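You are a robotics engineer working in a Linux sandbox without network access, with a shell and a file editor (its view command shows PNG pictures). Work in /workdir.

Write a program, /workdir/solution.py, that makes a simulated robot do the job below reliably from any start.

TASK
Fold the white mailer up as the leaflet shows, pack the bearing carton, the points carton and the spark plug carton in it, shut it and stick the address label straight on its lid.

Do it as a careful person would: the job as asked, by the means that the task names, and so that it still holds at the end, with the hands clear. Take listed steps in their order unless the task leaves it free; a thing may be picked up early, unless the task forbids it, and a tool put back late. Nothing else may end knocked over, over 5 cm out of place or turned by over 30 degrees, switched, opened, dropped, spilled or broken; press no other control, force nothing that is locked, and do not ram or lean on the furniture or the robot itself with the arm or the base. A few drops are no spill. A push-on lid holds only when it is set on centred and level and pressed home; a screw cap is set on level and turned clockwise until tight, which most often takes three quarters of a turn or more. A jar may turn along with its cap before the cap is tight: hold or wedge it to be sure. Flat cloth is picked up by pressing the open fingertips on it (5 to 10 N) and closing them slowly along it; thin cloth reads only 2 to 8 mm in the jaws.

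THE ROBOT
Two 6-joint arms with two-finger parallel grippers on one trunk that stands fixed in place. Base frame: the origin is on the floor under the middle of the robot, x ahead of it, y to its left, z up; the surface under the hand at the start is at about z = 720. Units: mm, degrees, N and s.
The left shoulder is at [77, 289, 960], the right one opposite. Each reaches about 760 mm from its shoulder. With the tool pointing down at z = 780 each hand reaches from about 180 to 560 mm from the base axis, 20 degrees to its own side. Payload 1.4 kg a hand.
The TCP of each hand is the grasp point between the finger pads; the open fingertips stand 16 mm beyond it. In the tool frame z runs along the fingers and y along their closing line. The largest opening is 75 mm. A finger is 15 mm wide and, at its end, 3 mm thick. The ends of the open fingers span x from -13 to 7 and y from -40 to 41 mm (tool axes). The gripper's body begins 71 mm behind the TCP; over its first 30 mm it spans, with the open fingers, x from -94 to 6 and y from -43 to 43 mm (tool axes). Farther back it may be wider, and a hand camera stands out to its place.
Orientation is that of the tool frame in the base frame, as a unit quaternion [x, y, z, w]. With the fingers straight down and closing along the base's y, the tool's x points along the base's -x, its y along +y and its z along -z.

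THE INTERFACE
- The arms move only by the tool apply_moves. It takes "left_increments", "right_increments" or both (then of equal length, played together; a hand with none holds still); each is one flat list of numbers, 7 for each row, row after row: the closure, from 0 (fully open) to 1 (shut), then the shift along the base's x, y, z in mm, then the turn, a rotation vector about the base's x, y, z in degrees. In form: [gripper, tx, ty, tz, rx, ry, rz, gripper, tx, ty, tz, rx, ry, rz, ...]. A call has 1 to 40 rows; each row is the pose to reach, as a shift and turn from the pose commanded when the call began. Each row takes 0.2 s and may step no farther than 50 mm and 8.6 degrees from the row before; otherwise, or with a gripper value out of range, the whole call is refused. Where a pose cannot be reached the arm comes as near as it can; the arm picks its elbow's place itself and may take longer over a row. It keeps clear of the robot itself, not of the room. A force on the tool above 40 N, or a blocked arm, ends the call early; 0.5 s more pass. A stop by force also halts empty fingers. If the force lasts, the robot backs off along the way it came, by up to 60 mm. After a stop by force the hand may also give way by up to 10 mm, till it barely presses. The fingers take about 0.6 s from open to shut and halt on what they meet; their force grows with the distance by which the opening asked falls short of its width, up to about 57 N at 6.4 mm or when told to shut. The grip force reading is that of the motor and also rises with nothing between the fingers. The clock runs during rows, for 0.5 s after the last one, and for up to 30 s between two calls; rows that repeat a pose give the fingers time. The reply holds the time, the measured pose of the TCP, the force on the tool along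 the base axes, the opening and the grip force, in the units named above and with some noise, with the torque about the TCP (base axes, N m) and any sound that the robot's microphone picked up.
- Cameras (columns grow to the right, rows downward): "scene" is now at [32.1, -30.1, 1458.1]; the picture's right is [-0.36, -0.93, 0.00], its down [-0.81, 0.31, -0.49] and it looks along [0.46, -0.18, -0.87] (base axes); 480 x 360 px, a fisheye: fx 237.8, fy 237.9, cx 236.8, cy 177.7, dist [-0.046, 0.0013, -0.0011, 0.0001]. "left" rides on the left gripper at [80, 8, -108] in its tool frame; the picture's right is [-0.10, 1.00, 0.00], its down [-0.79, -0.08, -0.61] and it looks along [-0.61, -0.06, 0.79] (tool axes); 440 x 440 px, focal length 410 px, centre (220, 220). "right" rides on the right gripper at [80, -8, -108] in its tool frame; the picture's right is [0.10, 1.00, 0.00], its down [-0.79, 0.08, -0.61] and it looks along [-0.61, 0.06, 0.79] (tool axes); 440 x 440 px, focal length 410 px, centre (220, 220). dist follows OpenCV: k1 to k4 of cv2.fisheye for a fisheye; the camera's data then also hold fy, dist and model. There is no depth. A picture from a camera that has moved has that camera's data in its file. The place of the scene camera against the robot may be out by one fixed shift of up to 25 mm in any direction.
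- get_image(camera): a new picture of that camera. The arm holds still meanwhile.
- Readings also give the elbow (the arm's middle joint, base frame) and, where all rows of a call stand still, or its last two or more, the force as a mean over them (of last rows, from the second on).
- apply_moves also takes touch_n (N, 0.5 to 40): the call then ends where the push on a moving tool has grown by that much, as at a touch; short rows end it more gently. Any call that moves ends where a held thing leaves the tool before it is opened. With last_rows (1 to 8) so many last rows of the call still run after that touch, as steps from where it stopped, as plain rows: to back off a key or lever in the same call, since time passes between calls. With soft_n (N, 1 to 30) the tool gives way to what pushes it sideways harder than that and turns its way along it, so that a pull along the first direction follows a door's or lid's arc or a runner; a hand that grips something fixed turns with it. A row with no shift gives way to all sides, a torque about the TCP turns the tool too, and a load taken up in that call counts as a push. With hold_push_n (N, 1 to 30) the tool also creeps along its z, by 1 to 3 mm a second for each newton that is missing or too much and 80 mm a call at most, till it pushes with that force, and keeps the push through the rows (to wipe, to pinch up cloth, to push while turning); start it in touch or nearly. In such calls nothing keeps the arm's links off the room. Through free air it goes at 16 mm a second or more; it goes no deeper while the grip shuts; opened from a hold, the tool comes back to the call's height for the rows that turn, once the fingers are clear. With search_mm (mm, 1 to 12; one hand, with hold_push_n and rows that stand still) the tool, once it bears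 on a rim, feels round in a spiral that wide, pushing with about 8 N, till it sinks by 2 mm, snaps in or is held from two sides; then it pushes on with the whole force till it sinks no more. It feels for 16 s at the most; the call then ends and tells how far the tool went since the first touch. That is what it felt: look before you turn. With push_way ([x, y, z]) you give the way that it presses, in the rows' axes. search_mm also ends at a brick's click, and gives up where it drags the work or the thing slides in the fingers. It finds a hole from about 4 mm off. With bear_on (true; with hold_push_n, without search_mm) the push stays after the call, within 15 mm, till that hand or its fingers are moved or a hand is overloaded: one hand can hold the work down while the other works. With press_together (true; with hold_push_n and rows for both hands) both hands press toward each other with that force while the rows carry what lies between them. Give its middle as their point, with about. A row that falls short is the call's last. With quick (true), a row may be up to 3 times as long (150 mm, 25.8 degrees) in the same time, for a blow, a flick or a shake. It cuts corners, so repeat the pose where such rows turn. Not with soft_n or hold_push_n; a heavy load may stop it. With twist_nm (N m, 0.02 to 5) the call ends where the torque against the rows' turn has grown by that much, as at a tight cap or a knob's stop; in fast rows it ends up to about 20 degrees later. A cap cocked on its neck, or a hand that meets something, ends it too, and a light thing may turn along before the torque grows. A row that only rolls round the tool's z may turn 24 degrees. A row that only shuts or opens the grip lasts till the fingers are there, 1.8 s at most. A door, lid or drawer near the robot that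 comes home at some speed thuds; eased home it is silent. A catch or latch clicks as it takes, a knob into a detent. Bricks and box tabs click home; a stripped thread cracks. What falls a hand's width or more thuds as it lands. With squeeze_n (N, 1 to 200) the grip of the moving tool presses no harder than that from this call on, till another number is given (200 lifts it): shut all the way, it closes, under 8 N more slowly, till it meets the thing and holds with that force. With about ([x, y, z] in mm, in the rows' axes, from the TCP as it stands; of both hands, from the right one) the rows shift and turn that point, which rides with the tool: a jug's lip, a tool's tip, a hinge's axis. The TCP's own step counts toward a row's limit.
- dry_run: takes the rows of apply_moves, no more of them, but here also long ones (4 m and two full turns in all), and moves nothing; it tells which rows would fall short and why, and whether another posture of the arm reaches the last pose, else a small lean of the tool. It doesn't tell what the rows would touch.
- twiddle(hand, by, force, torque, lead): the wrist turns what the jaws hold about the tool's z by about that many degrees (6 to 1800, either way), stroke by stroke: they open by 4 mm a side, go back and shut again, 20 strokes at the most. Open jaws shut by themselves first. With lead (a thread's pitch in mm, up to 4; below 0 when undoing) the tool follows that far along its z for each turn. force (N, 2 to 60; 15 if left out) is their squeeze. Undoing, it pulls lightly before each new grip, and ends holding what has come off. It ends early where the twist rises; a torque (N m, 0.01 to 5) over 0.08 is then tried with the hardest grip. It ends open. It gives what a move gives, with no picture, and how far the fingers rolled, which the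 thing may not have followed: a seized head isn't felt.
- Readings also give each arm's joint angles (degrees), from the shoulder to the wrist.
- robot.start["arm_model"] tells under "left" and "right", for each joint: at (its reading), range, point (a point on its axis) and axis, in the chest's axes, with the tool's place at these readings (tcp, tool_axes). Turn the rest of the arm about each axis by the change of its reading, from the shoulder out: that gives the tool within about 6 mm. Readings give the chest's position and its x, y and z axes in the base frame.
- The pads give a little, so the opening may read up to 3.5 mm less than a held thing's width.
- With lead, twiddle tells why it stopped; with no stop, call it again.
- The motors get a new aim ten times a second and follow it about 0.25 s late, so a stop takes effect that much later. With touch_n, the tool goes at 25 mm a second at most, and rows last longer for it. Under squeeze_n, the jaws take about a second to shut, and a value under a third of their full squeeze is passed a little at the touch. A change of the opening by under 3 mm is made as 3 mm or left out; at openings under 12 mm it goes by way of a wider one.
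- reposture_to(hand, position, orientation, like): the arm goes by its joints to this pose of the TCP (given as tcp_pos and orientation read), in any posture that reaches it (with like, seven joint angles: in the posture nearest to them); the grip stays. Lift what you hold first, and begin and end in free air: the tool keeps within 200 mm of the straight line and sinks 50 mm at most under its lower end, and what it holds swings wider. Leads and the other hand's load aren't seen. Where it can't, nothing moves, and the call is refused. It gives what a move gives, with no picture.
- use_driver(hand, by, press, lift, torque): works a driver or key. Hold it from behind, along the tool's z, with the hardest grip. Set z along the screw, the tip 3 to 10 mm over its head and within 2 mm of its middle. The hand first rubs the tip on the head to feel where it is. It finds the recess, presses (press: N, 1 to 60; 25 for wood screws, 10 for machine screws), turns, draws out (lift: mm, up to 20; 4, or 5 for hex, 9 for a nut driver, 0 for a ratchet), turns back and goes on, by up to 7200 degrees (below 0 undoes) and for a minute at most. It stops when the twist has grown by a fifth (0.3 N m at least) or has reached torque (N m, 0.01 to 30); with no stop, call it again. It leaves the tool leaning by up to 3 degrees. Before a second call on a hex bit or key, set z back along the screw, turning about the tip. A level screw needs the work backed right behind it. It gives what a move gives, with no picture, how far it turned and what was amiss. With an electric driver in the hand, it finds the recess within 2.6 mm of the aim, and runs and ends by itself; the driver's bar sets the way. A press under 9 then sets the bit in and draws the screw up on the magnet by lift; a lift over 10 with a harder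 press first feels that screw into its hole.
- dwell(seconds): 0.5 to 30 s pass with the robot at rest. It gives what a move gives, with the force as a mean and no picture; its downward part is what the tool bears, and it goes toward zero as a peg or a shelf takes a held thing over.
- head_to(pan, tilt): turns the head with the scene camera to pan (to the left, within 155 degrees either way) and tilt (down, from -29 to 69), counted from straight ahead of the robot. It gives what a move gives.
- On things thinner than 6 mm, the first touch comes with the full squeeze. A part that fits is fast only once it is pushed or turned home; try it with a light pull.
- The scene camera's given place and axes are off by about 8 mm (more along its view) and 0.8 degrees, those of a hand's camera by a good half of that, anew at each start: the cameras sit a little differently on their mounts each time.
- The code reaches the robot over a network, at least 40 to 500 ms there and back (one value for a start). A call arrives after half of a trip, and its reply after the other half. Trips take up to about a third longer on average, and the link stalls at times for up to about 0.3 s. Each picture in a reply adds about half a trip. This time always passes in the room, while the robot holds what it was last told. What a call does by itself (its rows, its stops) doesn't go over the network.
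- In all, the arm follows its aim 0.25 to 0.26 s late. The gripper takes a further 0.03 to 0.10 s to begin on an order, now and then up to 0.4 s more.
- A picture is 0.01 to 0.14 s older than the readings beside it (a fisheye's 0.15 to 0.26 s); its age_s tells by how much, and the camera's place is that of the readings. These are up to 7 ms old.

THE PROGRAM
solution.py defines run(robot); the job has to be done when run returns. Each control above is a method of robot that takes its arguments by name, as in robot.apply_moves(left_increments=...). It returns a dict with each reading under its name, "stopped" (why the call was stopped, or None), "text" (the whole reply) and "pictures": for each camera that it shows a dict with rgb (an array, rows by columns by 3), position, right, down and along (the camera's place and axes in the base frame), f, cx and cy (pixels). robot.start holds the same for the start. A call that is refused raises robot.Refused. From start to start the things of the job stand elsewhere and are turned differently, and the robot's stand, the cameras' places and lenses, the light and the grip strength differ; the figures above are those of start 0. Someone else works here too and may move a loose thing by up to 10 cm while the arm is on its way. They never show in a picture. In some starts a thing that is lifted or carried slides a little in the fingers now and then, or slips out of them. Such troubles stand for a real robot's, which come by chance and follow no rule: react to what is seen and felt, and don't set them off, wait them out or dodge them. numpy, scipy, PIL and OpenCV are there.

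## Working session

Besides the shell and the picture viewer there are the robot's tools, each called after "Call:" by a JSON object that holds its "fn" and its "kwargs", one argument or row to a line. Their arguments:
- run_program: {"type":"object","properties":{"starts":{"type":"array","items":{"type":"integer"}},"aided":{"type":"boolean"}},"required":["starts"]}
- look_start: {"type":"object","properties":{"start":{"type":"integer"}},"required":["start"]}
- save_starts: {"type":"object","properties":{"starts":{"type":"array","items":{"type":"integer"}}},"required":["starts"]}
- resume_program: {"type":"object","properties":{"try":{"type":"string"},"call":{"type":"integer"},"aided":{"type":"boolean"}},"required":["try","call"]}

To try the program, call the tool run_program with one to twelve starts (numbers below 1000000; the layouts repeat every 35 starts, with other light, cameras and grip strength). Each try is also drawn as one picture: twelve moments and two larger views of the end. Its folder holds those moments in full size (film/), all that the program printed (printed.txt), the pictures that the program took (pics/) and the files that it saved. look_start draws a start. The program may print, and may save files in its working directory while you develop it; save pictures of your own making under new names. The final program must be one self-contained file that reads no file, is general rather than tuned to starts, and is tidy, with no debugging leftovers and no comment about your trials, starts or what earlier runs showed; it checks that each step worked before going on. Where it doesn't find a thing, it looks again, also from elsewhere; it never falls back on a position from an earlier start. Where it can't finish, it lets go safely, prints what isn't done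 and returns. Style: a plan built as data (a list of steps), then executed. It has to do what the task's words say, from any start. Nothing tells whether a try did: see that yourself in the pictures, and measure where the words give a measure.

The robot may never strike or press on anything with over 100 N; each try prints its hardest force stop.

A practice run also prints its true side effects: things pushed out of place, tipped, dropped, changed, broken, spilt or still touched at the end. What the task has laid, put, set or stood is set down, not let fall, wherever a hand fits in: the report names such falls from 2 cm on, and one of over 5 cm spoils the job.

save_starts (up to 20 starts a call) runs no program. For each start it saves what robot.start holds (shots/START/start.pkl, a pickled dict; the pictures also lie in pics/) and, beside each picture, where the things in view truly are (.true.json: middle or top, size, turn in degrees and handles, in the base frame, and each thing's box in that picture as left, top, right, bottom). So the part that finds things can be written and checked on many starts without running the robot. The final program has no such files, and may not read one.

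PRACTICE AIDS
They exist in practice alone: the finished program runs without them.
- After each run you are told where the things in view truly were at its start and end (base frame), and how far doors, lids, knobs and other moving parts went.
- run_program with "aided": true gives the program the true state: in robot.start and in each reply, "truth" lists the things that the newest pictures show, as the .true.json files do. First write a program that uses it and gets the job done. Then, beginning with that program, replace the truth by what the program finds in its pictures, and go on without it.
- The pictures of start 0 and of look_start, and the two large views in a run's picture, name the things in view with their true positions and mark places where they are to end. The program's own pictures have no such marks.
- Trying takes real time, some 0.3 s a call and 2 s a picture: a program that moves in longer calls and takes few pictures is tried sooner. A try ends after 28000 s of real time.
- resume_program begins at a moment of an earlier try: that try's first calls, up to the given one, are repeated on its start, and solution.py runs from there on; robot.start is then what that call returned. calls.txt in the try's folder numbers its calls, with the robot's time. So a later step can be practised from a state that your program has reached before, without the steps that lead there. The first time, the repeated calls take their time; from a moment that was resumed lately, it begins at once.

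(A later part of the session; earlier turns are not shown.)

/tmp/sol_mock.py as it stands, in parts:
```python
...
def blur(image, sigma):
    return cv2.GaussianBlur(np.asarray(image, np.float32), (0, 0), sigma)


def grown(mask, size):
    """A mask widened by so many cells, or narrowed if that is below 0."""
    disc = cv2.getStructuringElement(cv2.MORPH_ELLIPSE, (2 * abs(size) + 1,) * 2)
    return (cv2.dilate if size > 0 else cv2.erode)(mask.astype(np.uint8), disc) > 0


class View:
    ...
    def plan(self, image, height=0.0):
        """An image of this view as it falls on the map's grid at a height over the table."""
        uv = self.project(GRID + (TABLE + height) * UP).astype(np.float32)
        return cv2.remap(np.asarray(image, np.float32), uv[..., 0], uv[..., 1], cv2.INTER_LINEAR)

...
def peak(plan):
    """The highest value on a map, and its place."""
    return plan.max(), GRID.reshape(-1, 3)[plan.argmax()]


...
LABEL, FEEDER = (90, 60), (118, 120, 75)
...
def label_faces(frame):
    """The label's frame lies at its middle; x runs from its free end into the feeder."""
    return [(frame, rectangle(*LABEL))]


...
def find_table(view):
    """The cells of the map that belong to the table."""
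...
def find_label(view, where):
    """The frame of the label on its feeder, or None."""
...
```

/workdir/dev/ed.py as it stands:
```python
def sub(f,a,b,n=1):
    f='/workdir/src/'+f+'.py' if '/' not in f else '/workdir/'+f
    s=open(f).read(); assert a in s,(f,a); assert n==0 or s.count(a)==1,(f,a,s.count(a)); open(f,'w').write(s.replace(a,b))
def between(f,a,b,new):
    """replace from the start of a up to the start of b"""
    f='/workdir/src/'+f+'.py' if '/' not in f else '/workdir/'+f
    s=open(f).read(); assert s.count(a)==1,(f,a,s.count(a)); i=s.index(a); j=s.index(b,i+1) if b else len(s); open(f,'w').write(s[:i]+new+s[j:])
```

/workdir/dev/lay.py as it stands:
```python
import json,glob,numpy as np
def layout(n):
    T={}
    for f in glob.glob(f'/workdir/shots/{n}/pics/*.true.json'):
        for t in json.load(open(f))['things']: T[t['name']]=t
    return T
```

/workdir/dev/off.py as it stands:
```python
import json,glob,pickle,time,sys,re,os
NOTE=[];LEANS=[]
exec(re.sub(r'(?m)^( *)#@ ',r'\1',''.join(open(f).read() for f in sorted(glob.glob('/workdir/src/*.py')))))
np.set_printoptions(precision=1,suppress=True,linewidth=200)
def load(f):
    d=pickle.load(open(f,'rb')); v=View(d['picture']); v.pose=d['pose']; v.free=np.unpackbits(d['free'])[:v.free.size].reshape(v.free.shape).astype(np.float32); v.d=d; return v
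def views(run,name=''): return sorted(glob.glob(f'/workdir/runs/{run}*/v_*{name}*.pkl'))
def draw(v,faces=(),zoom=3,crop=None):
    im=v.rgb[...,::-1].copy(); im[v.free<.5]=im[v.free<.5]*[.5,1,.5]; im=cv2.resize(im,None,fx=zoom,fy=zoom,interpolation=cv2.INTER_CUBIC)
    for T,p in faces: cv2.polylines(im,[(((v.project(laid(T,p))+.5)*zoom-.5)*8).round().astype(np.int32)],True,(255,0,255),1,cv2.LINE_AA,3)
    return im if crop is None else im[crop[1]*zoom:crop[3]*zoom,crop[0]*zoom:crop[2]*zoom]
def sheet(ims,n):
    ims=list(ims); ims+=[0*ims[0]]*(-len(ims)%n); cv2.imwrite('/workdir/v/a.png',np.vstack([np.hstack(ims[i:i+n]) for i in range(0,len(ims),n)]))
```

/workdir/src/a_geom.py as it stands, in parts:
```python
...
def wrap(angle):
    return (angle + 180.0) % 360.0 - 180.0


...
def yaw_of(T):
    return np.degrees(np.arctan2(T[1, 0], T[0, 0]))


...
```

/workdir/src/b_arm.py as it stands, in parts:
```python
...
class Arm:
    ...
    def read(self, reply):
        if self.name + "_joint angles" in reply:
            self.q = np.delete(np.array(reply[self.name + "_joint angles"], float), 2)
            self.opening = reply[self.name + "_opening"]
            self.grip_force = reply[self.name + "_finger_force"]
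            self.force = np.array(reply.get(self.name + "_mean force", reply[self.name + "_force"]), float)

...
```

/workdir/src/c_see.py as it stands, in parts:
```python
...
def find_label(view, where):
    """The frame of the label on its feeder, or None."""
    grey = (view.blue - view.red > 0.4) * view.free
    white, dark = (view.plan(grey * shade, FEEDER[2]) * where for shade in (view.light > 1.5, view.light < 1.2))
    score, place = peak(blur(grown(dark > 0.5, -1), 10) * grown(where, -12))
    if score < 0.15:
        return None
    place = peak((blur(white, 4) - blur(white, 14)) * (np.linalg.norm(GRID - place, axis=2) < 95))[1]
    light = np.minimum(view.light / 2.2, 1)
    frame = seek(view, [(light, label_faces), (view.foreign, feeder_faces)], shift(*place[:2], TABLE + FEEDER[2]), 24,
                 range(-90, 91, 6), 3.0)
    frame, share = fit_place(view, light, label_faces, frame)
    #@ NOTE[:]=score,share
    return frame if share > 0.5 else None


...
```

```bash
cd /workdir && cat > dev/lab1.py <<'E'
exec(open('/workdir/dev/off.py').read())
ims=[]
for s in (18,27,0,14):
    v=load(f'/workdir/runs/075_start{s}/v_0005_scene.pkl'); t=v.d['truth'].get('address label'); 
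    where=grown(find_table(v),-4); NOTE[:]=[]
    f=find_label(v,where); print(s,t and (t['centre'],t['yaw']),NOTE,f is not None and (f[:2,3],yaw_of(f)))
    ims.append(draw(v,label_faces(f) if f is not None else [],2))
sheet(ims,2)
E
python3 dev/lab1.py
```

```text
18 ([598.0, -321.0, 795.0], -72.0) [np.float32(0.41170773), np.float64(0.3108108108108108)] False
27 ([447.0, -333.0, 795.0], -115.0) [np.float32(0.42810923), np.float64(0.3108108108108108)] False
0 ([611.0, -418.0, 795.0], -78.0) [np.float32(0.41901407), np.float64(0.33783783783783783)] False
14 ([447.0, -369.0, 795.0], -124.0) [np.float32(0.27579597), np.float64(0.8783783783783784)] (array([ 424.1, -375.8]), np.float64(-33.218809650224195))
```

View /workdir/v/a.png

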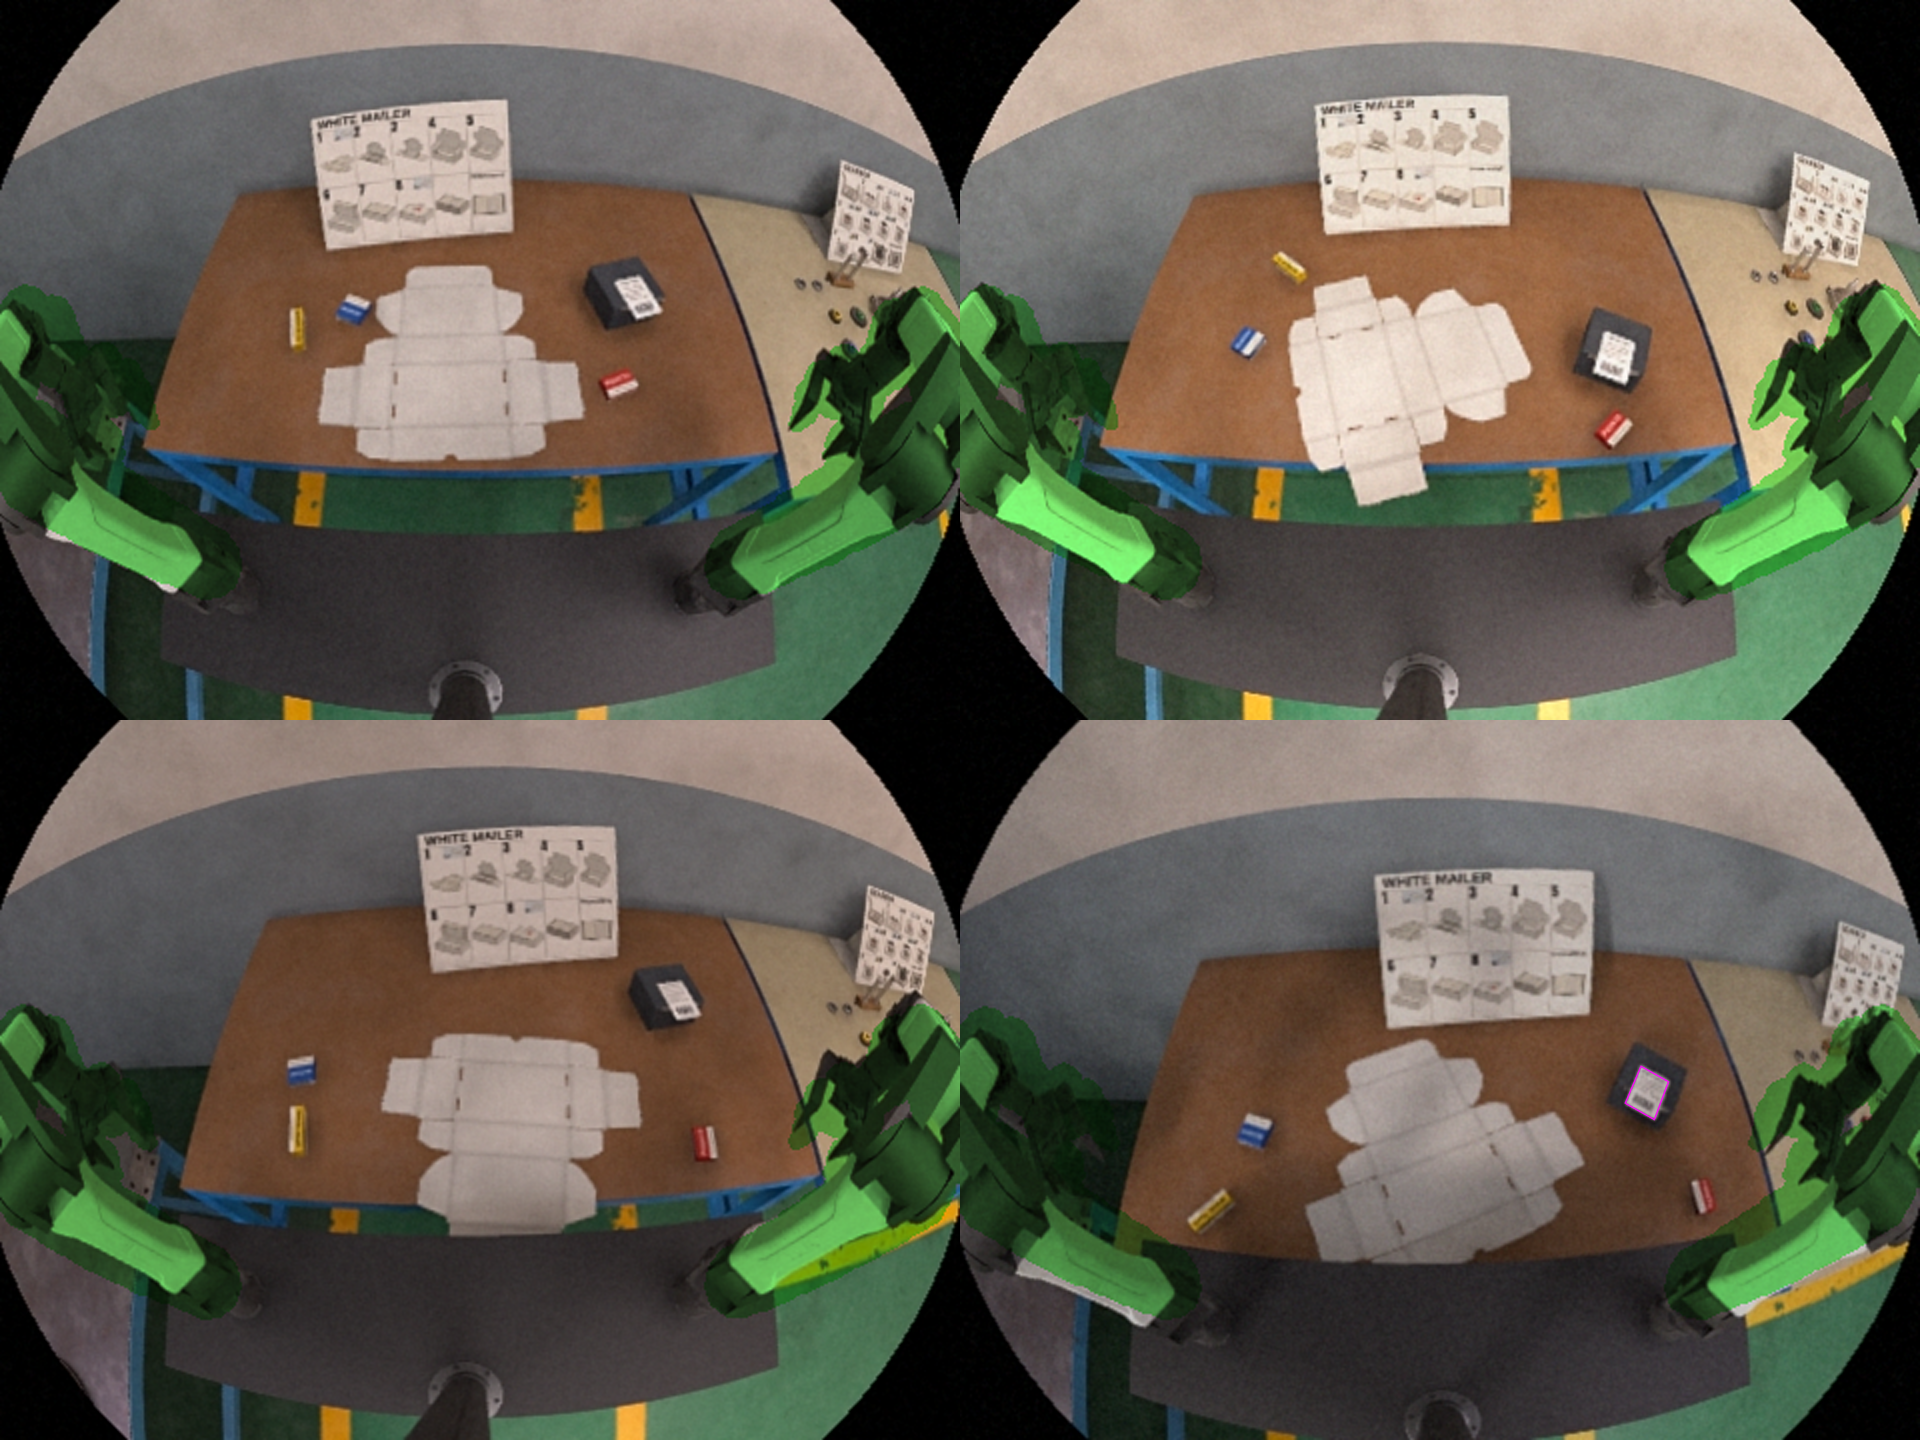

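```bash
cd /workdir && cat > dev/lab1.py <<'E'
exec(open('/workdir/dev/off.py').read())
ims=[]
for s in (18,27,0,14):
    v=view=load(f'/workdir/runs/075_start{s}/v_0005_scene.pkl'); t=v.d['truth'].get('address label'); 
    where=grown(find_table(v),-4)
    grey = (view.blue - view.red > 0.4) * view.free
    white, dark = (view.plan(grey * shade, FEEDER[2]) * where for shade in (view.light > 1.5, view.light < 1.2))
    print(s,t['centre'],peak(blur(grown(dark > 0.5, -1), 10) * grown(where, -12)))
    ims.append(cv2.resize((np.dstack([white,dark,where*.4])*255).astype(np.uint8).transpose(1,0,2)[::-1,::-1],None,fx=2,fy=2))
sheet(ims,2)
E
python3 dev/lab1.py
```

```text
18 [598.0, -321.0, 795.0] (np.float32(0.41170773), array([955., 505.,   0.]))
27 [447.0, -333.0, 795.0] (np.float32(0.42810923), array([960., 400.,   0.]))
0 [611.0, -418.0, 795.0] (np.float32(0.41901407), array([925., 220.,   0.]))
14 [447.0, -369.0, 795.0] (np.float32(0.27579597), array([ 470., -400.,    0.]))
```

View /workdir/v/a.png

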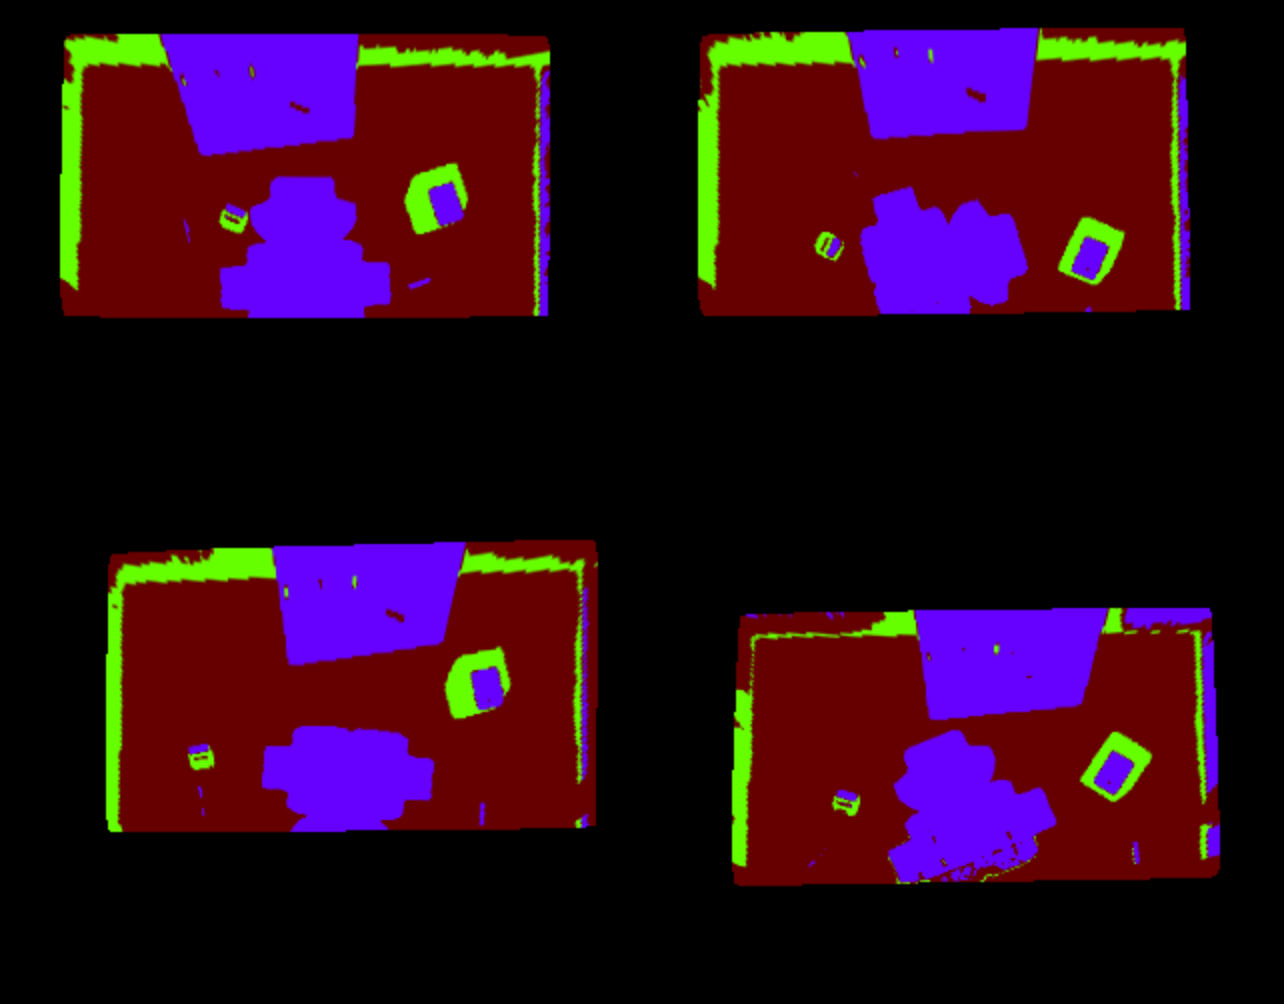

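```bash
cd /workdir/dev && python3 - <<'E'
from ed import *
between('c_see','    score, place = peak(blur(grown(dark > 0.5, -1), 10)','    light = np.minimum(view.light / 2.2, 1)','''    score, place = peak((blur(white, 4) - blur(white, 14)) * blur(dark, 10))
    #@ NOTE[:]=score,
    if score < 0.08:
        return None
''')
E
cd /workdir; ls shots | wc -l; ls shots/3 shots/3/pics; ls runs | tail -12; cat > dev/lab1.py <<'E'
exec(open('/workdir/dev/off.py').read())
import json
for f in sorted(glob.glob('/workdir/runs/07[2-5]*/v_*.pkl')):
    v=load(f); t=v.d['truth'].get('address label')
    if 'scene' in f:
        if int(f.split('_')[-2])>130: continue
        where=grown(find_table(v),-4)
    elif int(f.split('_')[-2])>25 or '075' not in f or 'start14' in f: continue
    r=find_label(v,where)
    print(f[14:],np.round(NOTE,2).tolist(),'seen' if t else '',r is not None and t and np.r_[r[:2,3]-t['centre'][:2],wrap(yaw_of(r)-t['yaw']-90)])
E
python3 dev/lab1.py
```

```text
35
shots/3:
pics
start.pkl

shots/3/pics:
000_left.json
000_left.png
000_left.true.json
000_right.json
000_right.png
000_right.true.json
000_scene.json
000_scene.png
000_scene.true.json
067_start18
068_start18
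069_start18
070_start18
071_start20
072_start20
073_start20
074_start20
075_start0
075_start14
075_start18
075_start27
072_start20/v_0005_scene.pkl [0.22, 0.73] seen [ 2.8 24.2  0.3]
072_start20/v_0035_scene.pkl [0.22, 0.76] seen [ 3.  24.3  0.3]
072_start20/v_0066_scene.pkl [0.22, 0.91] seen [5.4 9.3 0.5]
072_start20/v_0069_scene.pkl [0.22, 0.89] seen [-3.4  3.3  0.6]
072_start20/v_0071_scene.pkl [0.22, 0.93] seen [-3.3  3.3  0.6]
072_start20/v_0073_scene.pkl [0.22, 0.88] seen [-3.4  3.2  0.7]
072_start20/v_0075_scene.pkl [0.22, 0.91] seen [-3.3  3.2  0.4]
072_start20/v_0077_scene.pkl [0.22, 0.89] seen [-3.3  3.3  0.5]
073_start20/v_0005_scene.pkl [0.22, 0.77] seen [ 3.6 24.4 -0.3]
073_start20/v_0035_scene.pkl [0.22, 0.74] seen [ 3.9 24.6 -0.6]
073_start20/v_0066_scene.pkl [0.22, 0.93] seen [ 5.2  9.1 -0.9]
073_start20/v_0069_scene.pkl [0.22, 0.93] seen [-2.7  4.7 -1.1]
073_start20/v_0071_scene.pkl [0.22, 0.96] seen [-2.6  4.7 -1.2]
073_start20/v_0073_scene.pkl [0.22, 0.92] seen [-2.8  4.6 -0.7]
073_start20/v_0075_scene.pkl [0.22, 0.93] seen [-2.8  4.5 -0.7]
073_start20/v_0077_scene.pkl [0.22, 0.95] seen [-2.5  4.6 -1.1]
073_start20/v_0079_scene.pkl [0.22, 0.93] seen [-2.5  4.6 -1.2]
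073_start20/v_0081_scene.pkl [0.22, 0.97] seen [-2.6  4.4 -1. ]
073_start20/v_0083_scene.pkl [0.22, 0.93] seen [-2.6  4.6 -1. ]
073_start20/v_0120_scene.pkl [0.22, 0.93] seen [-2.5  4.6 -1.2]
073_start20/v_0122_scene.pkl [0.22, 0.97] seen [-2.6  4.4 -1. ]
073_start20/v_0124_scene.pkl [0.22, 0.93] seen [-2.6  4.6 -1.2]
074_start20/v_0005_scene.pkl [0.22, 0.77] seen [ 3.6 24.4 -0.3]
074_start20/v_0035_scene.pkl [0.22, 0.76] seen [ 3.8 24.6 -0.4]
074_start20/v_0066_scene.pkl [0.22, 0.95] seen [ 4.8  8.5 -0.8]
074_start20/v_0069_scene.pkl [0.22, 0.93] seen [-2.5  4.6 -1.3]
074_start20/v_0103_scene.pkl [0.22, 0.91] seen [-2.4  4.6 -1.2]
074_start20/v_0124_scene.pkl [0.23, 0.93] seen [-2.7  4.5 -0.8]
075_start0/v_0005_scene.pkl [0.24, 0.64] seen [22.3  2.9 -0.6]
075_start0/v_0008_left.pkl [0.009999999776482582] seen False
075_start0/v_0011_left.pkl [0.0] seen False
075_start0/v_0014_left.pkl [0.3, 0.46] seen False
075_start0/v_0018_right.pkl [0.22, 0.96] seen [-18.  -16.1  -2.1]
075_start0/v_0021_right.pkl [0.22, 1.0] seen [ -9.3 -11.6  -2.8]
075_start0/v_0023_scene.pkl [0.24, 0.66] seen [22.7  3.1 -1.3]
075_start0/v_0026_scene.pkl [0.24, 0.58] seen [22.5  3.3 -1.1]
075_start0/v_0056_scene.pkl [0.24, 0.64] seen [22.4  2.8 -0.9]
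075_start0/v_0087_scene.pkl [0.24, 0.95] seen [ 4.5  5.7 -0.6]
075_start0/v_0090_scene.pkl [0.24, 0.96] seen [ 3.2  5.1 -0.3]
075_start0/v_0111_scene.pkl [0.07000000029802322] seen False
075_start0/v_0114_scene.pkl [0.24, 0.96] seen [ 3.2  5.1 -0.5]
075_start14/v_0005_scene.pkl [0.23, 0.93] seen [-23.   -6.9   0.4]
075_start14/v_0035_scene.pkl [0.23, 0.95] seen [-22.9  -7.    0.8]
075_start14/v_0066_scene.pkl [0.23, 0.95] seen [7.8 0.4 0.4]
075_start14/v_0069_scene.pkl [0.23, 0.97] seen [ 1.4 -1.5  0.1]
075_start14/v_0109_scene.pkl [0.23, 0.93] seen [ 1.3 -1.3  0.3]
075_start18/v_0005_scene.pkl [0.24, 0.86] seen [-8.8  8.2 -0.3]
075_start18/v_0008_left.pkl [0.0] seen False
075_start18/v_0011_left.pkl [0.17, 0.52] seen [231.9 561.2 -45.8]
075_start18/v_0014_left.pkl [0.12, 0.3] seen False
075_start18/v_0018_right.pkl [0.0] seen False
075_start18/v_0021_right.pkl [0.23, 0.86] seen [ 13.  -17.7  -3.9]
075_start18/v_0024_right.pkl [0.19, 0.45] seen False
075_start27/v_0005_scene.pkl [0.23, 0.89] seen [ 8.2 16.2  1. ]
075_start27/v_0008_left.pkl [0.009999999776482582] seen False
075_start27/v_0011_left.pkl [0.14, 0.0] seen False
075_start27/v_0014_left.pkl [0.12, 0.42] seen False
075_start27/v_0018_right.pkl [0.1, 1.0] seen [-9.6 16.1 -2.7]
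075_start27/v_0021_right.pkl [0.03999999910593033] seen False
075_start27/v_0024_right.pkl [0.13, 0.39] seen False
```

```bash
cd /workdir/dev && python3 - <<'E'
from ed import *
sub('c_see','''    #@ NOTE[:]=score,share
    return frame if share > 0.5 else None''','''    #@ NOTE[:]=score,share
    return frame if share > (0.5 if view.fisheye else 0.75) else None''')
E
cat > /workdir/solution.py <<'E'
import numpy as np
def run(robot):
    def p(tag,r): print(tag,r['left_tcp_pos'],r['left_joint angles'],r['stopped'],[ (k,r[k]) for k in r if 'reach' in k])
    p('start',robot.start)
    rows=lambda d,n:[v for k in range(1,n+1) for v in (0,*(np.array(d,float)*k/n).tolist(),0,0,0)]
    p('a',robot.apply_moves(left_increments=rows((0,0,-100),4)))
    p('a2',robot.dwell(seconds=1))
    p('in',robot.apply_moves(left_increments=rows((-160,0,0),8)))
    p('in2',robot.dwell(seconds=1))
    p('out',robot.apply_moves(left_increments=rows((160,0,0),8)))
    r=robot.dwell(seconds=1); p('out2',r)
    r=robot.reposture_to(hand='left',position=[400,200,950],orientation=[0,1,0,0]); p('rep',r); print(r['t'],r['text'])
    r=robot.dwell(seconds=1); p('rep2',r)
    r=robot.reposture_to(hand='left',position=[400,200,950],orientation=[0,1,0,0]); p('rep',r); print(r['t'])
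    r=robot.dwell(seconds=1); p('rep2',r)
    p('b',robot.apply_moves(left_increments=rows((40,0,0),4)))
    p('b',robot.apply_moves(left_increments=rows((-40,0,0),4)))
    p('b',robot.dwell(seconds=1))
E
cat /workdir/dev/mock.py
```

```text
"""offline run of the plan with an ideal robot and ideal sight: mock.py layouts [first last] ; V=1 for clearances"""
import sys,os,time,numpy as np
sys.path.insert(0,'/workdir/dev'); os.makedirs('/tmp/mock',exist_ok=True); os.chdir('/tmp/mock')
from lay import layout
G={'__name__':'sol'}; exec(compile(open(os.environ.get('SOL','/workdir/solution.py')).read(),'solution.py','exec'),G); globals().update({k:v for k,v in G.items() if not k.startswith('__')})
G['MOCK']=True; V=int(os.environ.get('V',0))
def call(s,control,**a):
    for arm in s.arms: arm.q=arm.goal.copy(); arm.opening=arm.width
    s.heard+='click'; return {'stopped':None}
Rig.call=call; Rig.wait=lambda s,seconds=0:None; Rig.settle=lambda s,*a,**k:None
G['brief']=G['show']=G['save']=G['check_held']=G['log_view']=lambda *a:None
Job.look=lambda s,arm=None:type('V',(),dict(foreign=None,light=0))(); Job.locate=lambda s,*a:None; Job.calibrate=lambda s,n:None; Job.map_table=lambda s:None; Job.sight_blank=lambda s:(s.frame,0)
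Job.find=lambda s,finder,what:s.label if what=='label' else finder.__self__.frame
Carton.find=lambda s,v,w:s.frame; Carton.note=0; G['fit_place']=lambda v,i,f,frame,rise=0:(frame,1); G['seek']=lambda v,p,f,*a:f; G['label_is_on']=lambda *a:True; Carton.coloured=lambda *a:(1,0)
def links(side,q):
    P=chain(side,q)[1]
    return np.vstack([np.linspace(P[2],P[3],16),np.linspace(P[3],P[4],5)])
def cloud(side,q,w,fingers):
    p,n=hand_cloud(side,w); keep=np.ones(len(p),bool) if fingers else ~np.isin(n,('f1','f2'))
    return apply(chain(side,q)[0],p[keep]),n[keep]
def hgap(qa,wa,qb,wb,fingers):
    if np.linalg.norm((chain(1,qa)[0]-chain(-1,qb)[0])[:3,3])>480: return 999,''
    a,na=cloud(1,qa,wa,fingers); b,nb=cloud(-1,qb,wb,fingers); la,lb=links(1,qa),links(-1,qb); ta,tb=cKDTree(a),cKDTree(b)
    d,i=ta.query(b,distance_upper_bound=120); j=d.argmin(); out=[(d[j],na[min(i[j],len(a)-1)]+'/'+nb[j])]
    d,i=ta.query(lb); out.append((d.min()-35,na[i[d.argmin()]]+'/link')); d,i=tb.query(la); out.append((d.min()-35,'link/'+nb[i[d.argmin()]]))
    out.append((cKDTree(la).query(lb)[0].min()-70,'link/link'))
    return min(out)
_send=Rig.send; _move=G['_rmove']
def move(s,paths,speed=120.0,**o):
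    before={arm:(arm.goal,arm.aim,arm.width) for arm in s.arms}; sent={}; n0=len(LEANS); trace={arm:[] for arm in s.arms}; give=Arm.give
    def g(arm,q,f):
        if sys._getframe(1).f_code.co_name=='move': trace[arm].append(q)
        return give(arm,q,f)
    Arm.give=g; Rig.send=lambda s,aims,**o:sent.update(aims)
    try: _move(s,paths,speed,**o)
    finally: Arm.give=give; Rig.send=_send
    n=max(map(len,sent.values())); job=JOBS[0]; notes={}; gc=gw=(999,'')
    things=[(c.name[:5],cKDTree(face_points(c.faces(c.frame),5))) for c in job.cartons]+[('feeder',cKDTree(face_points(feeder_faces(job.label),6)))]
    for k in sorted(set(range(0,n,max(1,n//6)))|{n-1}) if V else ():
        st=[(trace[a][k],*sent[a][k]) if a in sent else before[a] for a in s.arms]
        true=[x[0]+a.bent(x[0],a.errors) for a,x in zip(s.arms,st)]
        gc=min(gc,hgap(st[0][1],st[0][2],st[1][1],st[1][2],False)); gw=min(gw,hgap(true[0],st[0][2],true[1],st[1][2],True))
        for a,x in zip(s.arms,st):
            if a not in sent: continue
            dq=np.abs(x[1]-x[0]).max()
            if dq>11: notes[a.name[0]+' LOAD']=min(notes.get(a.name[0]+' LOAD',(99,)),(-dq,''))
            p=apply(a.tip_at(x[0])@inv(TIP),hand_cloud(a.side,x[2])[0][::3])
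            for nm,tree in things:
                d=tree.query(p,distance_upper_bound=9)[0].min()
                if d<8 and not any(f.name in('pick','set_down','pack','move_aside') and getattr(sys._getframe(i).f_locals.get('carton'),'name','')[:5]==nm for i,f in enumerate(__import__('traceback').extract_stack()[::-1])): notes[a.name[0]+' '+nm]=min(notes.get(a.name[0]+' '+nm,(99,)),(d,''))
            ang=getattr(job,'assume',None)
            if ang is not None and V>1:
                for c in clearances(a.side,a.tip_at(x[0]),x[2],ang((k+1)/n) if callable(ang) else ang,job.frame,near=6):
                    key,_,v=c.partition('='); key,_,at=key.partition('@'); key=a.name[0]+' '+key
                    if 'ROOM' not in key: notes[key]=min(notes.get(key,(99,)),(float(v.split()[0]) if v else 0,at))
    for a in sent: a.aim,a.width=sent[a][-1]
    call(s,'')
    t=' '.join(['cmd %.0f %s'%gc]*int(gc[0]<40)+['true %.0f %s'%gw]*int(gw[0]<15)+['[%s%s %.0f]'%(k,'@'+v[1] if v[1] else '',v[0]) for k,v in notes.items()])
    lean=max(LEANS[n0:],key=lambda l:l[1],default=('',0))
    if lean[1]>(5 if V else 10): t+=' lean %s %.0f'%lean
    if t: print('    %s:'%'/'.join('%s%d'%(f.name[:9],f.lineno) for f in __import__('traceback').extract_stack()[-4:] if f.filename=='solution.py' and f.name not in ('move','follow','swing','draw_back','swing_to')),t)
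Rig.follow=lambda s,paths,most=6,speed=80,**o:move(s,paths,speed,**o)
Rig.move=move
_drag=drag; _shove=shove
def drag(job,T): print('    drag',T[:2,3].round(),round(yaw_of(T))); _drag(job,T)
def shove(job,a,T): print('    shove',a.name,T[:2,3].round(),round(yaw_of(T))); _shove(job,a,T)
G['drag']=drag; G['shove']=shove
#MAIN
first,last=map(int,sys.argv[2:4]) if len(sys.argv)>3 else (0,99)
for n in eval('['+sys.argv[1]+']'):
    class R: start=pickle.load(open(f'/workdir/shots/{n}/start.pkl','rb')); Refused=KeyError
    job=Job(Spy(R())); JOBS[:]=[job]; T=layout(n); t0=time.time()
    fr=lambda name,d,turn=0:on_table(*T[name]['centre'][:2],T[name]['yaw']+turn) if name in T else on_table(*d)
    job.frame=fr('white mailer',None); job.label=shift(z=75)@fr('address label',(560,-330,0),90)
    for c,d,turn in zip(job.cartons,((585,336,10),(520,-200,0),(600,420,0)),(0,90,0)): c.frame=fr(c.name,d,turn)
    edge=min([300]+[c.frame[0,3]-38 for c in job.cartons]+[job.frame[0,3]-110])
    job.table=(GRID[...,0]>edge)&(GRID[...,0]<1000)&(np.abs(GRID[...,1]-job.frame[1,3])<600)
    ex,e0,e1={27:(850,-150,250),16:(810,-200,200),17:(840,-200,200),15:(800,-300,130),6:(715,-90,380),12:(700,-230,200),13:(690,-220,130),14:(650,-250,130),20:(705,-70,360),25:(720,-100,300),11:(735,-200,250),33:(735,-100,300),23:(745,-150,250),10:(735,-200,280),32:(735,-100,300)}.get(n,(765,-300,300)); job.tall=(GRID[...,0]>ex)&(GRID[...,0]<950)&(GRID[...,1]>e0)&(GRID[...,1]<e1)
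    job.clutter=footprint(laid(*f) for f in feeder_faces(job.label)+label_faces(job.label))|job.tall
    job.park(); print('#### layout',n,[(round(P[0,3]),round(P[1,3]),round(yaw_of(P))) for s in STATIONS for P in [s.place(job)]])
    for k,step in enumerate(make_plan(job)):
        if k>last: break
        job.assume=dict(job.angles)
        if k<first:
            if step.at: job.frame=step.at.place(job)
            if k==2:
                for c,p in zip(job.cartons,((500,480,20),(340,-420,-20),(370,480,20))): c.frame=on_table(*p)
            if step.action is pack: job.cartons.remove(step.arguments[0])
            job.angles.update({m:u[0] for m,u in step.bends.items()}); continue
        if V: print('  ==',k,step.title)
        try: step.do(job)
        except Failed as e: print('  FAILED',k,step.title,e,[(f.name,f.lineno) for f in __import__('traceback').extract_tb(e.__traceback__)][2:-1]); job.assume=None; job.let_go(); job.angles.update({m:u[0] for m,u in step.bends.items()})
    print('   %.0f s'%(time.time()-t0))
```

Call:
{"fn": "run_program", "kwargs": {
  "starts": [18],
  "aided": true
}}

```text
start 18: the program ran to its end; ended at 22 s after 13 calls; force stops 0; side effects: none; picture: runs/076_start18/film.png
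truly, at the start (base frame, mm): white mailer middle [434.0, 31.0, 721.0], turned -88.0 degrees; bearing carton middle [612.0, 225.0, 729.0], turned 66.0 degrees; white mailer inside top [438.0, 31.0, 723.0], turned -88.0 degrees; points carton middle [446.0, -271.0, 730.0], turned -70.0 degrees; spark plug carton middle [565.0, 334.0, 732.0], turned -166.0 degrees; address label middle [598.0, -321.0, 795.0], turned -72.0 degrees; white mailer right front ear middle [347.0, -100.0, 721.0], turned to -0.0 degrees (shut 90.0, open 0.0); white mailer front wall middle [342.0, 28.0, 721.0], turned to 0.0 degrees (shut 90.0, open 0.0); white mailer right outer wall middle [438.0, -103.0, 721.0], turned to 0.0 degrees (shut 90.0, open 0.0); white mailer right wall top middle [439.0, -137.0, 721.0], turned to 0.0 degrees (shut 90.0, open 0.0); white mailer right inner wall middle [440.0, -171.0, 721.0], turned to 0.0 degrees (shut 90.0, open 0.0); white mailer left front ear middle [339.0, 155.0, 721.0], turned to -0.0 degrees (shut 90.0, open 0.0); white mailer right back ear middle [529.0, -94.0, 721.0], turned to 0.0 degrees (shut 90.0, open 0.0); white mailer left inner wall middle [428.0, 232.0, 721.0], turned to 0.0 degrees (shut 90.0, open 0.0); white mailer back wall middle [526.0, 33.0, 721.0], turned to -0.0 degrees (shut 90.0, open 0.0); white mailer left outer wall middle [430.0, 164.0, 721.0], turned to 0.0 degrees (shut 90.0, open 0.0)
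truly, at the end (base frame, mm): white mailer middle [434.0, 31.0, 721.0], turned -88.0 degrees; bearing carton middle [612.0, 225.0, 729.0], turned 66.0 degrees; white mailer inside top [438.0, 31.0, 723.0], turned -88.0 degrees; points carton middle [446.0, -271.0, 730.0], turned -70.0 degrees; spark plug carton middle [565.0, 334.0, 732.0], turned -166.0 degrees; address label middle [598.0, -321.0, 795.0], turned -72.0 degrees; white mailer left wall top middle [429.0, 198.0, 721.0], turned to 0.0 degrees (shut 90.0, open 0.0); white mailer left inner wall middle [428.0, 232.0, 721.0], turned to 0.0 degrees (shut 90.0, open 0.0); white mailer left outer wall middle [430.0, 164.0, 721.0], turned to 0.0 degrees (shut 90.0, open 0.0); white mailer left front ear middle [339.0, 155.0, 721.0], turned to -0.0 degrees (shut 90.0, open 0.0); white mailer left back ear middle [521.0, 161.0, 721.0], turned to 0.0 degrees (shut 90.0, open 0.0); white mailer right front ear middle [347.0, -100.0, 721.0], turned to -0.0 degrees (shut 90.0, open 0.0); white mailer front wall middle [342.0, 28.0, 721.0], turned to 0.0 degrees (shut 90.0, open 0.0); white mailer back wall middle [526.0, 33.0, 721.0], turned to -0.0 degrees (shut 90.0, open 0.0); white mailer left lid wing middle [614.0, 151.0, 721.0], turned to 0.0 degrees (shut 90.0, open 0.0); white mailer right outer wall middle [438.0, -103.0, 721.0], turned to 0.0 degrees (shut 90.0, open 0.0)
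truly, parts that move: white mailer right front ear turns from 90 (shut) to 0 (open) degrees: -0 at the start, -0 to -0 on the way, -0 at the end; white mailer front wall turns from 90 (shut) to 0 (open) degrees: 0 at the start, 0 to 0 on the way, 0 at the end; white mailer right outer wall turns from 90 (shut) to 0 (open) degrees: 0 at the start, 0 to 0 on the way, 0 at the end; white mailer right wall top turns from 90 (shut) to 0 (open) degrees: 0 at the start, 0 to 0 on the way, 0 at the end; white mailer right inner wall turns from 90 (shut) to 0 (open) degrees: 0 at the start, 0 to 0 on the way, 0 at the end; white mailer left front ear turns from 90 (shut) to 0 (open) degrees: -0 at the start, -0 to -0 on the way, -0 at the end; white mailer right back ear turns from 90 (shut) to 0 (open) degrees: 0 at the start, 0 to 0 on the way, 0 at the end; white mailer left inner wall turns from 90 (shut) to 0 (open) degrees: 0 at the start, 0 to 0 on the way, 0 at the end
start [322.9, 530.9, 935.8] [-36.8, 24.7, 0.0, 84.4, 70.2, 90.3, -36.2] None []
a [321.8, 529.9, 844.5] [-36.8, 30.0, 0.0, 98.1, 51.6, 90.3, -36.3] None []
a2 [325.7, 532.9, 843.6] [-36.8, 30.0, 0.0, 98.2, 50.4, 90.3, -36.3] None []
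in [162.4, 528.8, 833.7] [-57.2, 10.7, 0.0, 128.4, 41.4, 90.5, -55.7] None []
in2 [162.6, 529.8, 833.5] [-57.3, 10.6, 0.0, 128.6, 41.1, 90.5, -56.5] None []
out [324.4, 534.5, 839.4] [-37.1, 29.7, 0.0, 99.6, 48.5, 90.3, -37.1] None []
out2 [322.3, 532.7, 839.7] [-37.1, 29.7, 0.0, 99.6, 49.2, 90.3, -36.6] None []
rep [404.0, 196.0, 941.0] [15.1, 29.4, 0.0, 76.4, 74.1, 89.6, 12.0] None []
12.7 t: 12.7
left_tcp_pos: [404.0, 196.0, 941.0]
left_orientation: [0.027, 1.0, -0.004, 0.0]
left_force: [-0.7, 0.1, -1.1]
left_wrist_torque: [-0.05, 0.0, 0.0]
left_opening: 74.9
left_finger_force: 0.0
left_joint angles: [15.1, 29.4, 0.0, 76.4, 74.1, 89.6, 12.0]
left_elbow: [204.0, 261.1, 1189.9]
right_tcp_pos: [256.3, -84.4, 995.1]
right_orientation: [-0.008, 1.0, 0.006, -0.003]
right_force: [0.2, 0.7, 0.1]
right_wrist_torque: [-0.01, 0.01, 0.01]
right_opening: 74.9
right_finger_force: 0.1
right_joint angles: [41.6, 11.0, 0.0, 89.1, 79.6, 89.3, 40.7]
right_elbow: [112.9, -252.9, 1219.1]
chest position: [-0.2, 0.0, 960.1]
chest axes: [[1.0, -0.0001, 0.0], [0.0001, 1.0, 0.0], [0.0, 0.0, 1.0]]
head pan, tilt: [6.9, 68.8]
rep2 [398.5, 196.9, 942.0] [15.0, 29.4, 0.0, 76.4, 75.5, 89.6, 14.1] None []
rep [398.6, 196.9, 942.1] [15.0, 29.4, 0.0, 76.4, 75.5, 89.6, 14.1] None []
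15.3
rep2 [398.7, 197.0, 942.2] [15.0, 29.3, 0.0, 76.4, 75.5, 89.6, 14.1] None []
b [438.6, 195.8, 952.9] [13.7, 37.3, 0.0, 61.1, 80.6, 89.6, 13.8] None []
b [398.4, 201.8, 945.5] [14.2, 29.3, 0.0, 75.7, 76.5, 89.6, 14.1] None []
b [399.9, 201.3, 945.0] [14.2, 29.3, 0.0, 75.8, 76.1, 89.6, 14.2] None []
```

```bash
cat > /workdir/solution.py <<'E'
import numpy as np
def run(robot):
    def p(tag,r): print(tag,r['right_tcp_pos'],r['stopped'],[ (k,r[k]) for k in r if 'reach' in k])
    rows=lambda d,n:[v for k in range(1,n+1) for v in (0,*(np.array(d,float)*k/n).tolist(),0,0,0)]
    p('a',robot.apply_moves(right_increments=rows((100,0,0),4)))
    p('a',robot.apply_moves(right_increments=rows((0,0,-200),8)))
    p('a2',robot.dwell(seconds=1))
    p('in',robot.apply_moves(right_increments=rows((-160,0,0),8)))
    p('in2',robot.dwell(seconds=1))
    p('out',robot.apply_moves(right_increments=rows((160,0,0),8)))
    r=robot.dwell(seconds=1); p('out2',r)
    p('in',robot.apply_moves(right_increments=rows((-160,0,0),8)+[0,-120,0,0,0,0,0,0,-80,0,0,0,0,0,0,-40,0,0,0,0,0,0,0,0,0,0,0,0]))
    p('in2',robot.dwell(seconds=1))
E
```

```text
(no output)
```

Call:
{"fn": "run_program", "kwargs": {
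  "starts": [18],
  "aided": true
}}

```text
start 18: the program ran to its end; ended at 19 s after 9 calls; force stops 0; side effects: none; picture: runs/077_start18/film.png
truly, at the start (base frame, mm): white mailer middle [434.0, 31.0, 721.0], turned -88.0 degrees; bearing carton middle [612.0, 225.0, 729.0], turned 66.0 degrees; white mailer inside top [438.0, 31.0, 723.0], turned -88.0 degrees; points carton middle [446.0, -271.0, 730.0], turned -70.0 degrees; spark plug carton middle [565.0, 334.0, 732.0], turned -166.0 degrees; address label middle [598.0, -321.0, 795.0], turned -72.0 degrees; white mailer right front ear middle [347.0, -100.0, 721.0], turned to -0.0 degrees (shut 90.0, open 0.0); white mailer front wall middle [342.0, 28.0, 721.0], turned to 0.0 degrees (shut 90.0, open 0.0); white mailer right outer wall middle [438.0, -103.0, 721.0], turned to 0.0 degrees (shut 90.0, open 0.0); white mailer right wall top middle [439.0, -137.0, 721.0], turned to 0.0 degrees (shut 90.0, open 0.0); white mailer right inner wall middle [440.0, -171.0, 721.0], turned to 0.0 degrees (shut 90.0, open 0.0); white mailer left front ear middle [339.0, 155.0, 721.0], turned to -0.0 degrees (shut 90.0, open 0.0); white mailer right back ear middle [529.0, -94.0, 721.0], turned to 0.0 degrees (shut 90.0, open 0.0); white mailer left inner wall middle [428.0, 232.0, 721.0], turned to 0.0 degrees (shut 90.0, open 0.0); white mailer back wall middle [526.0, 33.0, 721.0], turned to -0.0 degrees (shut 90.0, open 0.0); white mailer left outer wall middle [430.0, 164.0, 721.0], turned to 0.0 degrees (shut 90.0, open 0.0)
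truly, at the end (base frame, mm): white mailer middle [434.0, 31.0, 721.0], turned -88.0 degrees; bearing carton middle [612.0, 225.0, 729.0], turned 66.0 degrees; white mailer inside top [438.0, 31.0, 723.0], turned -88.0 degrees; points carton middle [446.0, -271.0, 730.0], turned -70.0 degrees; spark plug carton middle [565.0, 334.0, 732.0], turned -166.0 degrees; white mailer right front ear middle [347.0, -100.0, 721.0], turned to -0.0 degrees (shut 90.0, open 0.0); white mailer right outer wall middle [438.0, -103.0, 721.0], turned to 0.0 degrees (shut 90.0, open 0.0); white mailer right wall top middle [439.0, -137.0, 721.0], turned to 0.0 degrees (shut 90.0, open 0.0); white mailer right inner wall middle [440.0, -171.0, 721.0], turned to 0.0 degrees (shut 90.0, open 0.0); white mailer front wall middle [342.0, 28.0, 721.0], turned to 0.0 degrees (shut 90.0, open 0.0); white mailer right back ear middle [529.0, -94.0, 721.0], turned to 0.0 degrees (shut 90.0, open 0.0); white mailer back wall middle [526.0, 33.0, 721.0], turned to -0.0 degrees (shut 90.0, open 0.0); white mailer left front ear middle [339.0, 155.0, 721.0], turned to -0.0 degrees (shut 90.0, open 0.0); white mailer right lid wing middle [621.0, -78.0, 721.0], turned to 0.0 degrees (shut 90.0, open 0.0); white mailer left outer wall middle [430.0, 164.0, 721.0], turned to 0.0 degrees (shut 90.0, open 0.0); white mailer lid middle [616.0, 36.0, 721.0], turned to -0.0 degrees (shut 90.0, open 0.0)
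truly, parts that move: white mailer right front ear turns from 90 (shut) to 0 (open) degrees: -0 at the start, -0 to -0 on the way, -0 at the end; white mailer front wall turns from 90 (shut) to 0 (open) degrees: 0 at the start, 0 to 0 on the way, 0 at the end; white mailer right outer wall turns from 90 (shut) to 0 (open) degrees: 0 at the start, 0 to 0 on the way, 0 at the end; white mailer right wall top turns from 90 (shut) to 0 (open) degrees: 0 at the start, 0 to 0 on the way, 0 at the end; white mailer right inner wall turns from 90 (shut) to 0 (open) degrees: 0 at the start, 0 to 0 on the way, 0 at the end; white mailer left front ear turns from 90 (shut) to 0 (open) degrees: -0 at the start, -0 to -0 on the way, -0 at the end; white mailer right back ear turns from 90 (shut) to 0 (open) degrees: 0 at the start, 0 to 0 on the way, 0 at the end; white mailer left inner wall turns from 90 (shut) to 0 (open) degrees: 0 at the start, 0 to 0 on the way, 0 at the end
a [360.4, -82.8, 997.9] None []
a [354.9, -83.8, 802.1] None []
a2 [357.9, -81.5, 801.4] None []
in [195.3, -88.0, 793.6] None []
in2 [196.4, -86.2, 793.3] None []
out [358.9, -81.6, 798.9] None []
out2 [356.3, -83.9, 799.1] None []
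in [363.8, -77.5, 801.4] None []
in2 [357.7, -82.2, 801.9] None []
```

```bash
cd /workdir && sed -i 's/rows((-160,0,0),8)+.*/rows((-40,0,0),2)))/; s/(-160,0,0),8/(-260,0,0),13/; s/(160,0,0),8/(260,0,0),13/; s/(0,0,-200),8/(0,0,-215),8/' solution.py && cat solution.py
```

```text
import numpy as np
def run(robot):
    def p(tag,r): print(tag,r['right_tcp_pos'],r['stopped'],[ (k,r[k]) for k in r if 'reach' in k])
    rows=lambda d,n:[v for k in range(1,n+1) for v in (0,*(np.array(d,float)*k/n).tolist(),0,0,0)]
    p('a',robot.apply_moves(right_increments=rows((100,0,0),4)))
    p('a',robot.apply_moves(right_increments=rows((0,0,-215),8)))
    p('a2',robot.dwell(seconds=1))
    p('in',robot.apply_moves(right_increments=rows((-260,0,0),13)))
    p('in2',robot.dwell(seconds=1))
    p('out',robot.apply_moves(right_increments=rows((260,0,0),13)))
    r=robot.dwell(seconds=1); p('out2',r)
    p('in',robot.apply_moves(right_increments=rows((-40,0,0),2)))
    p('in2',robot.dwell(seconds=1))
```

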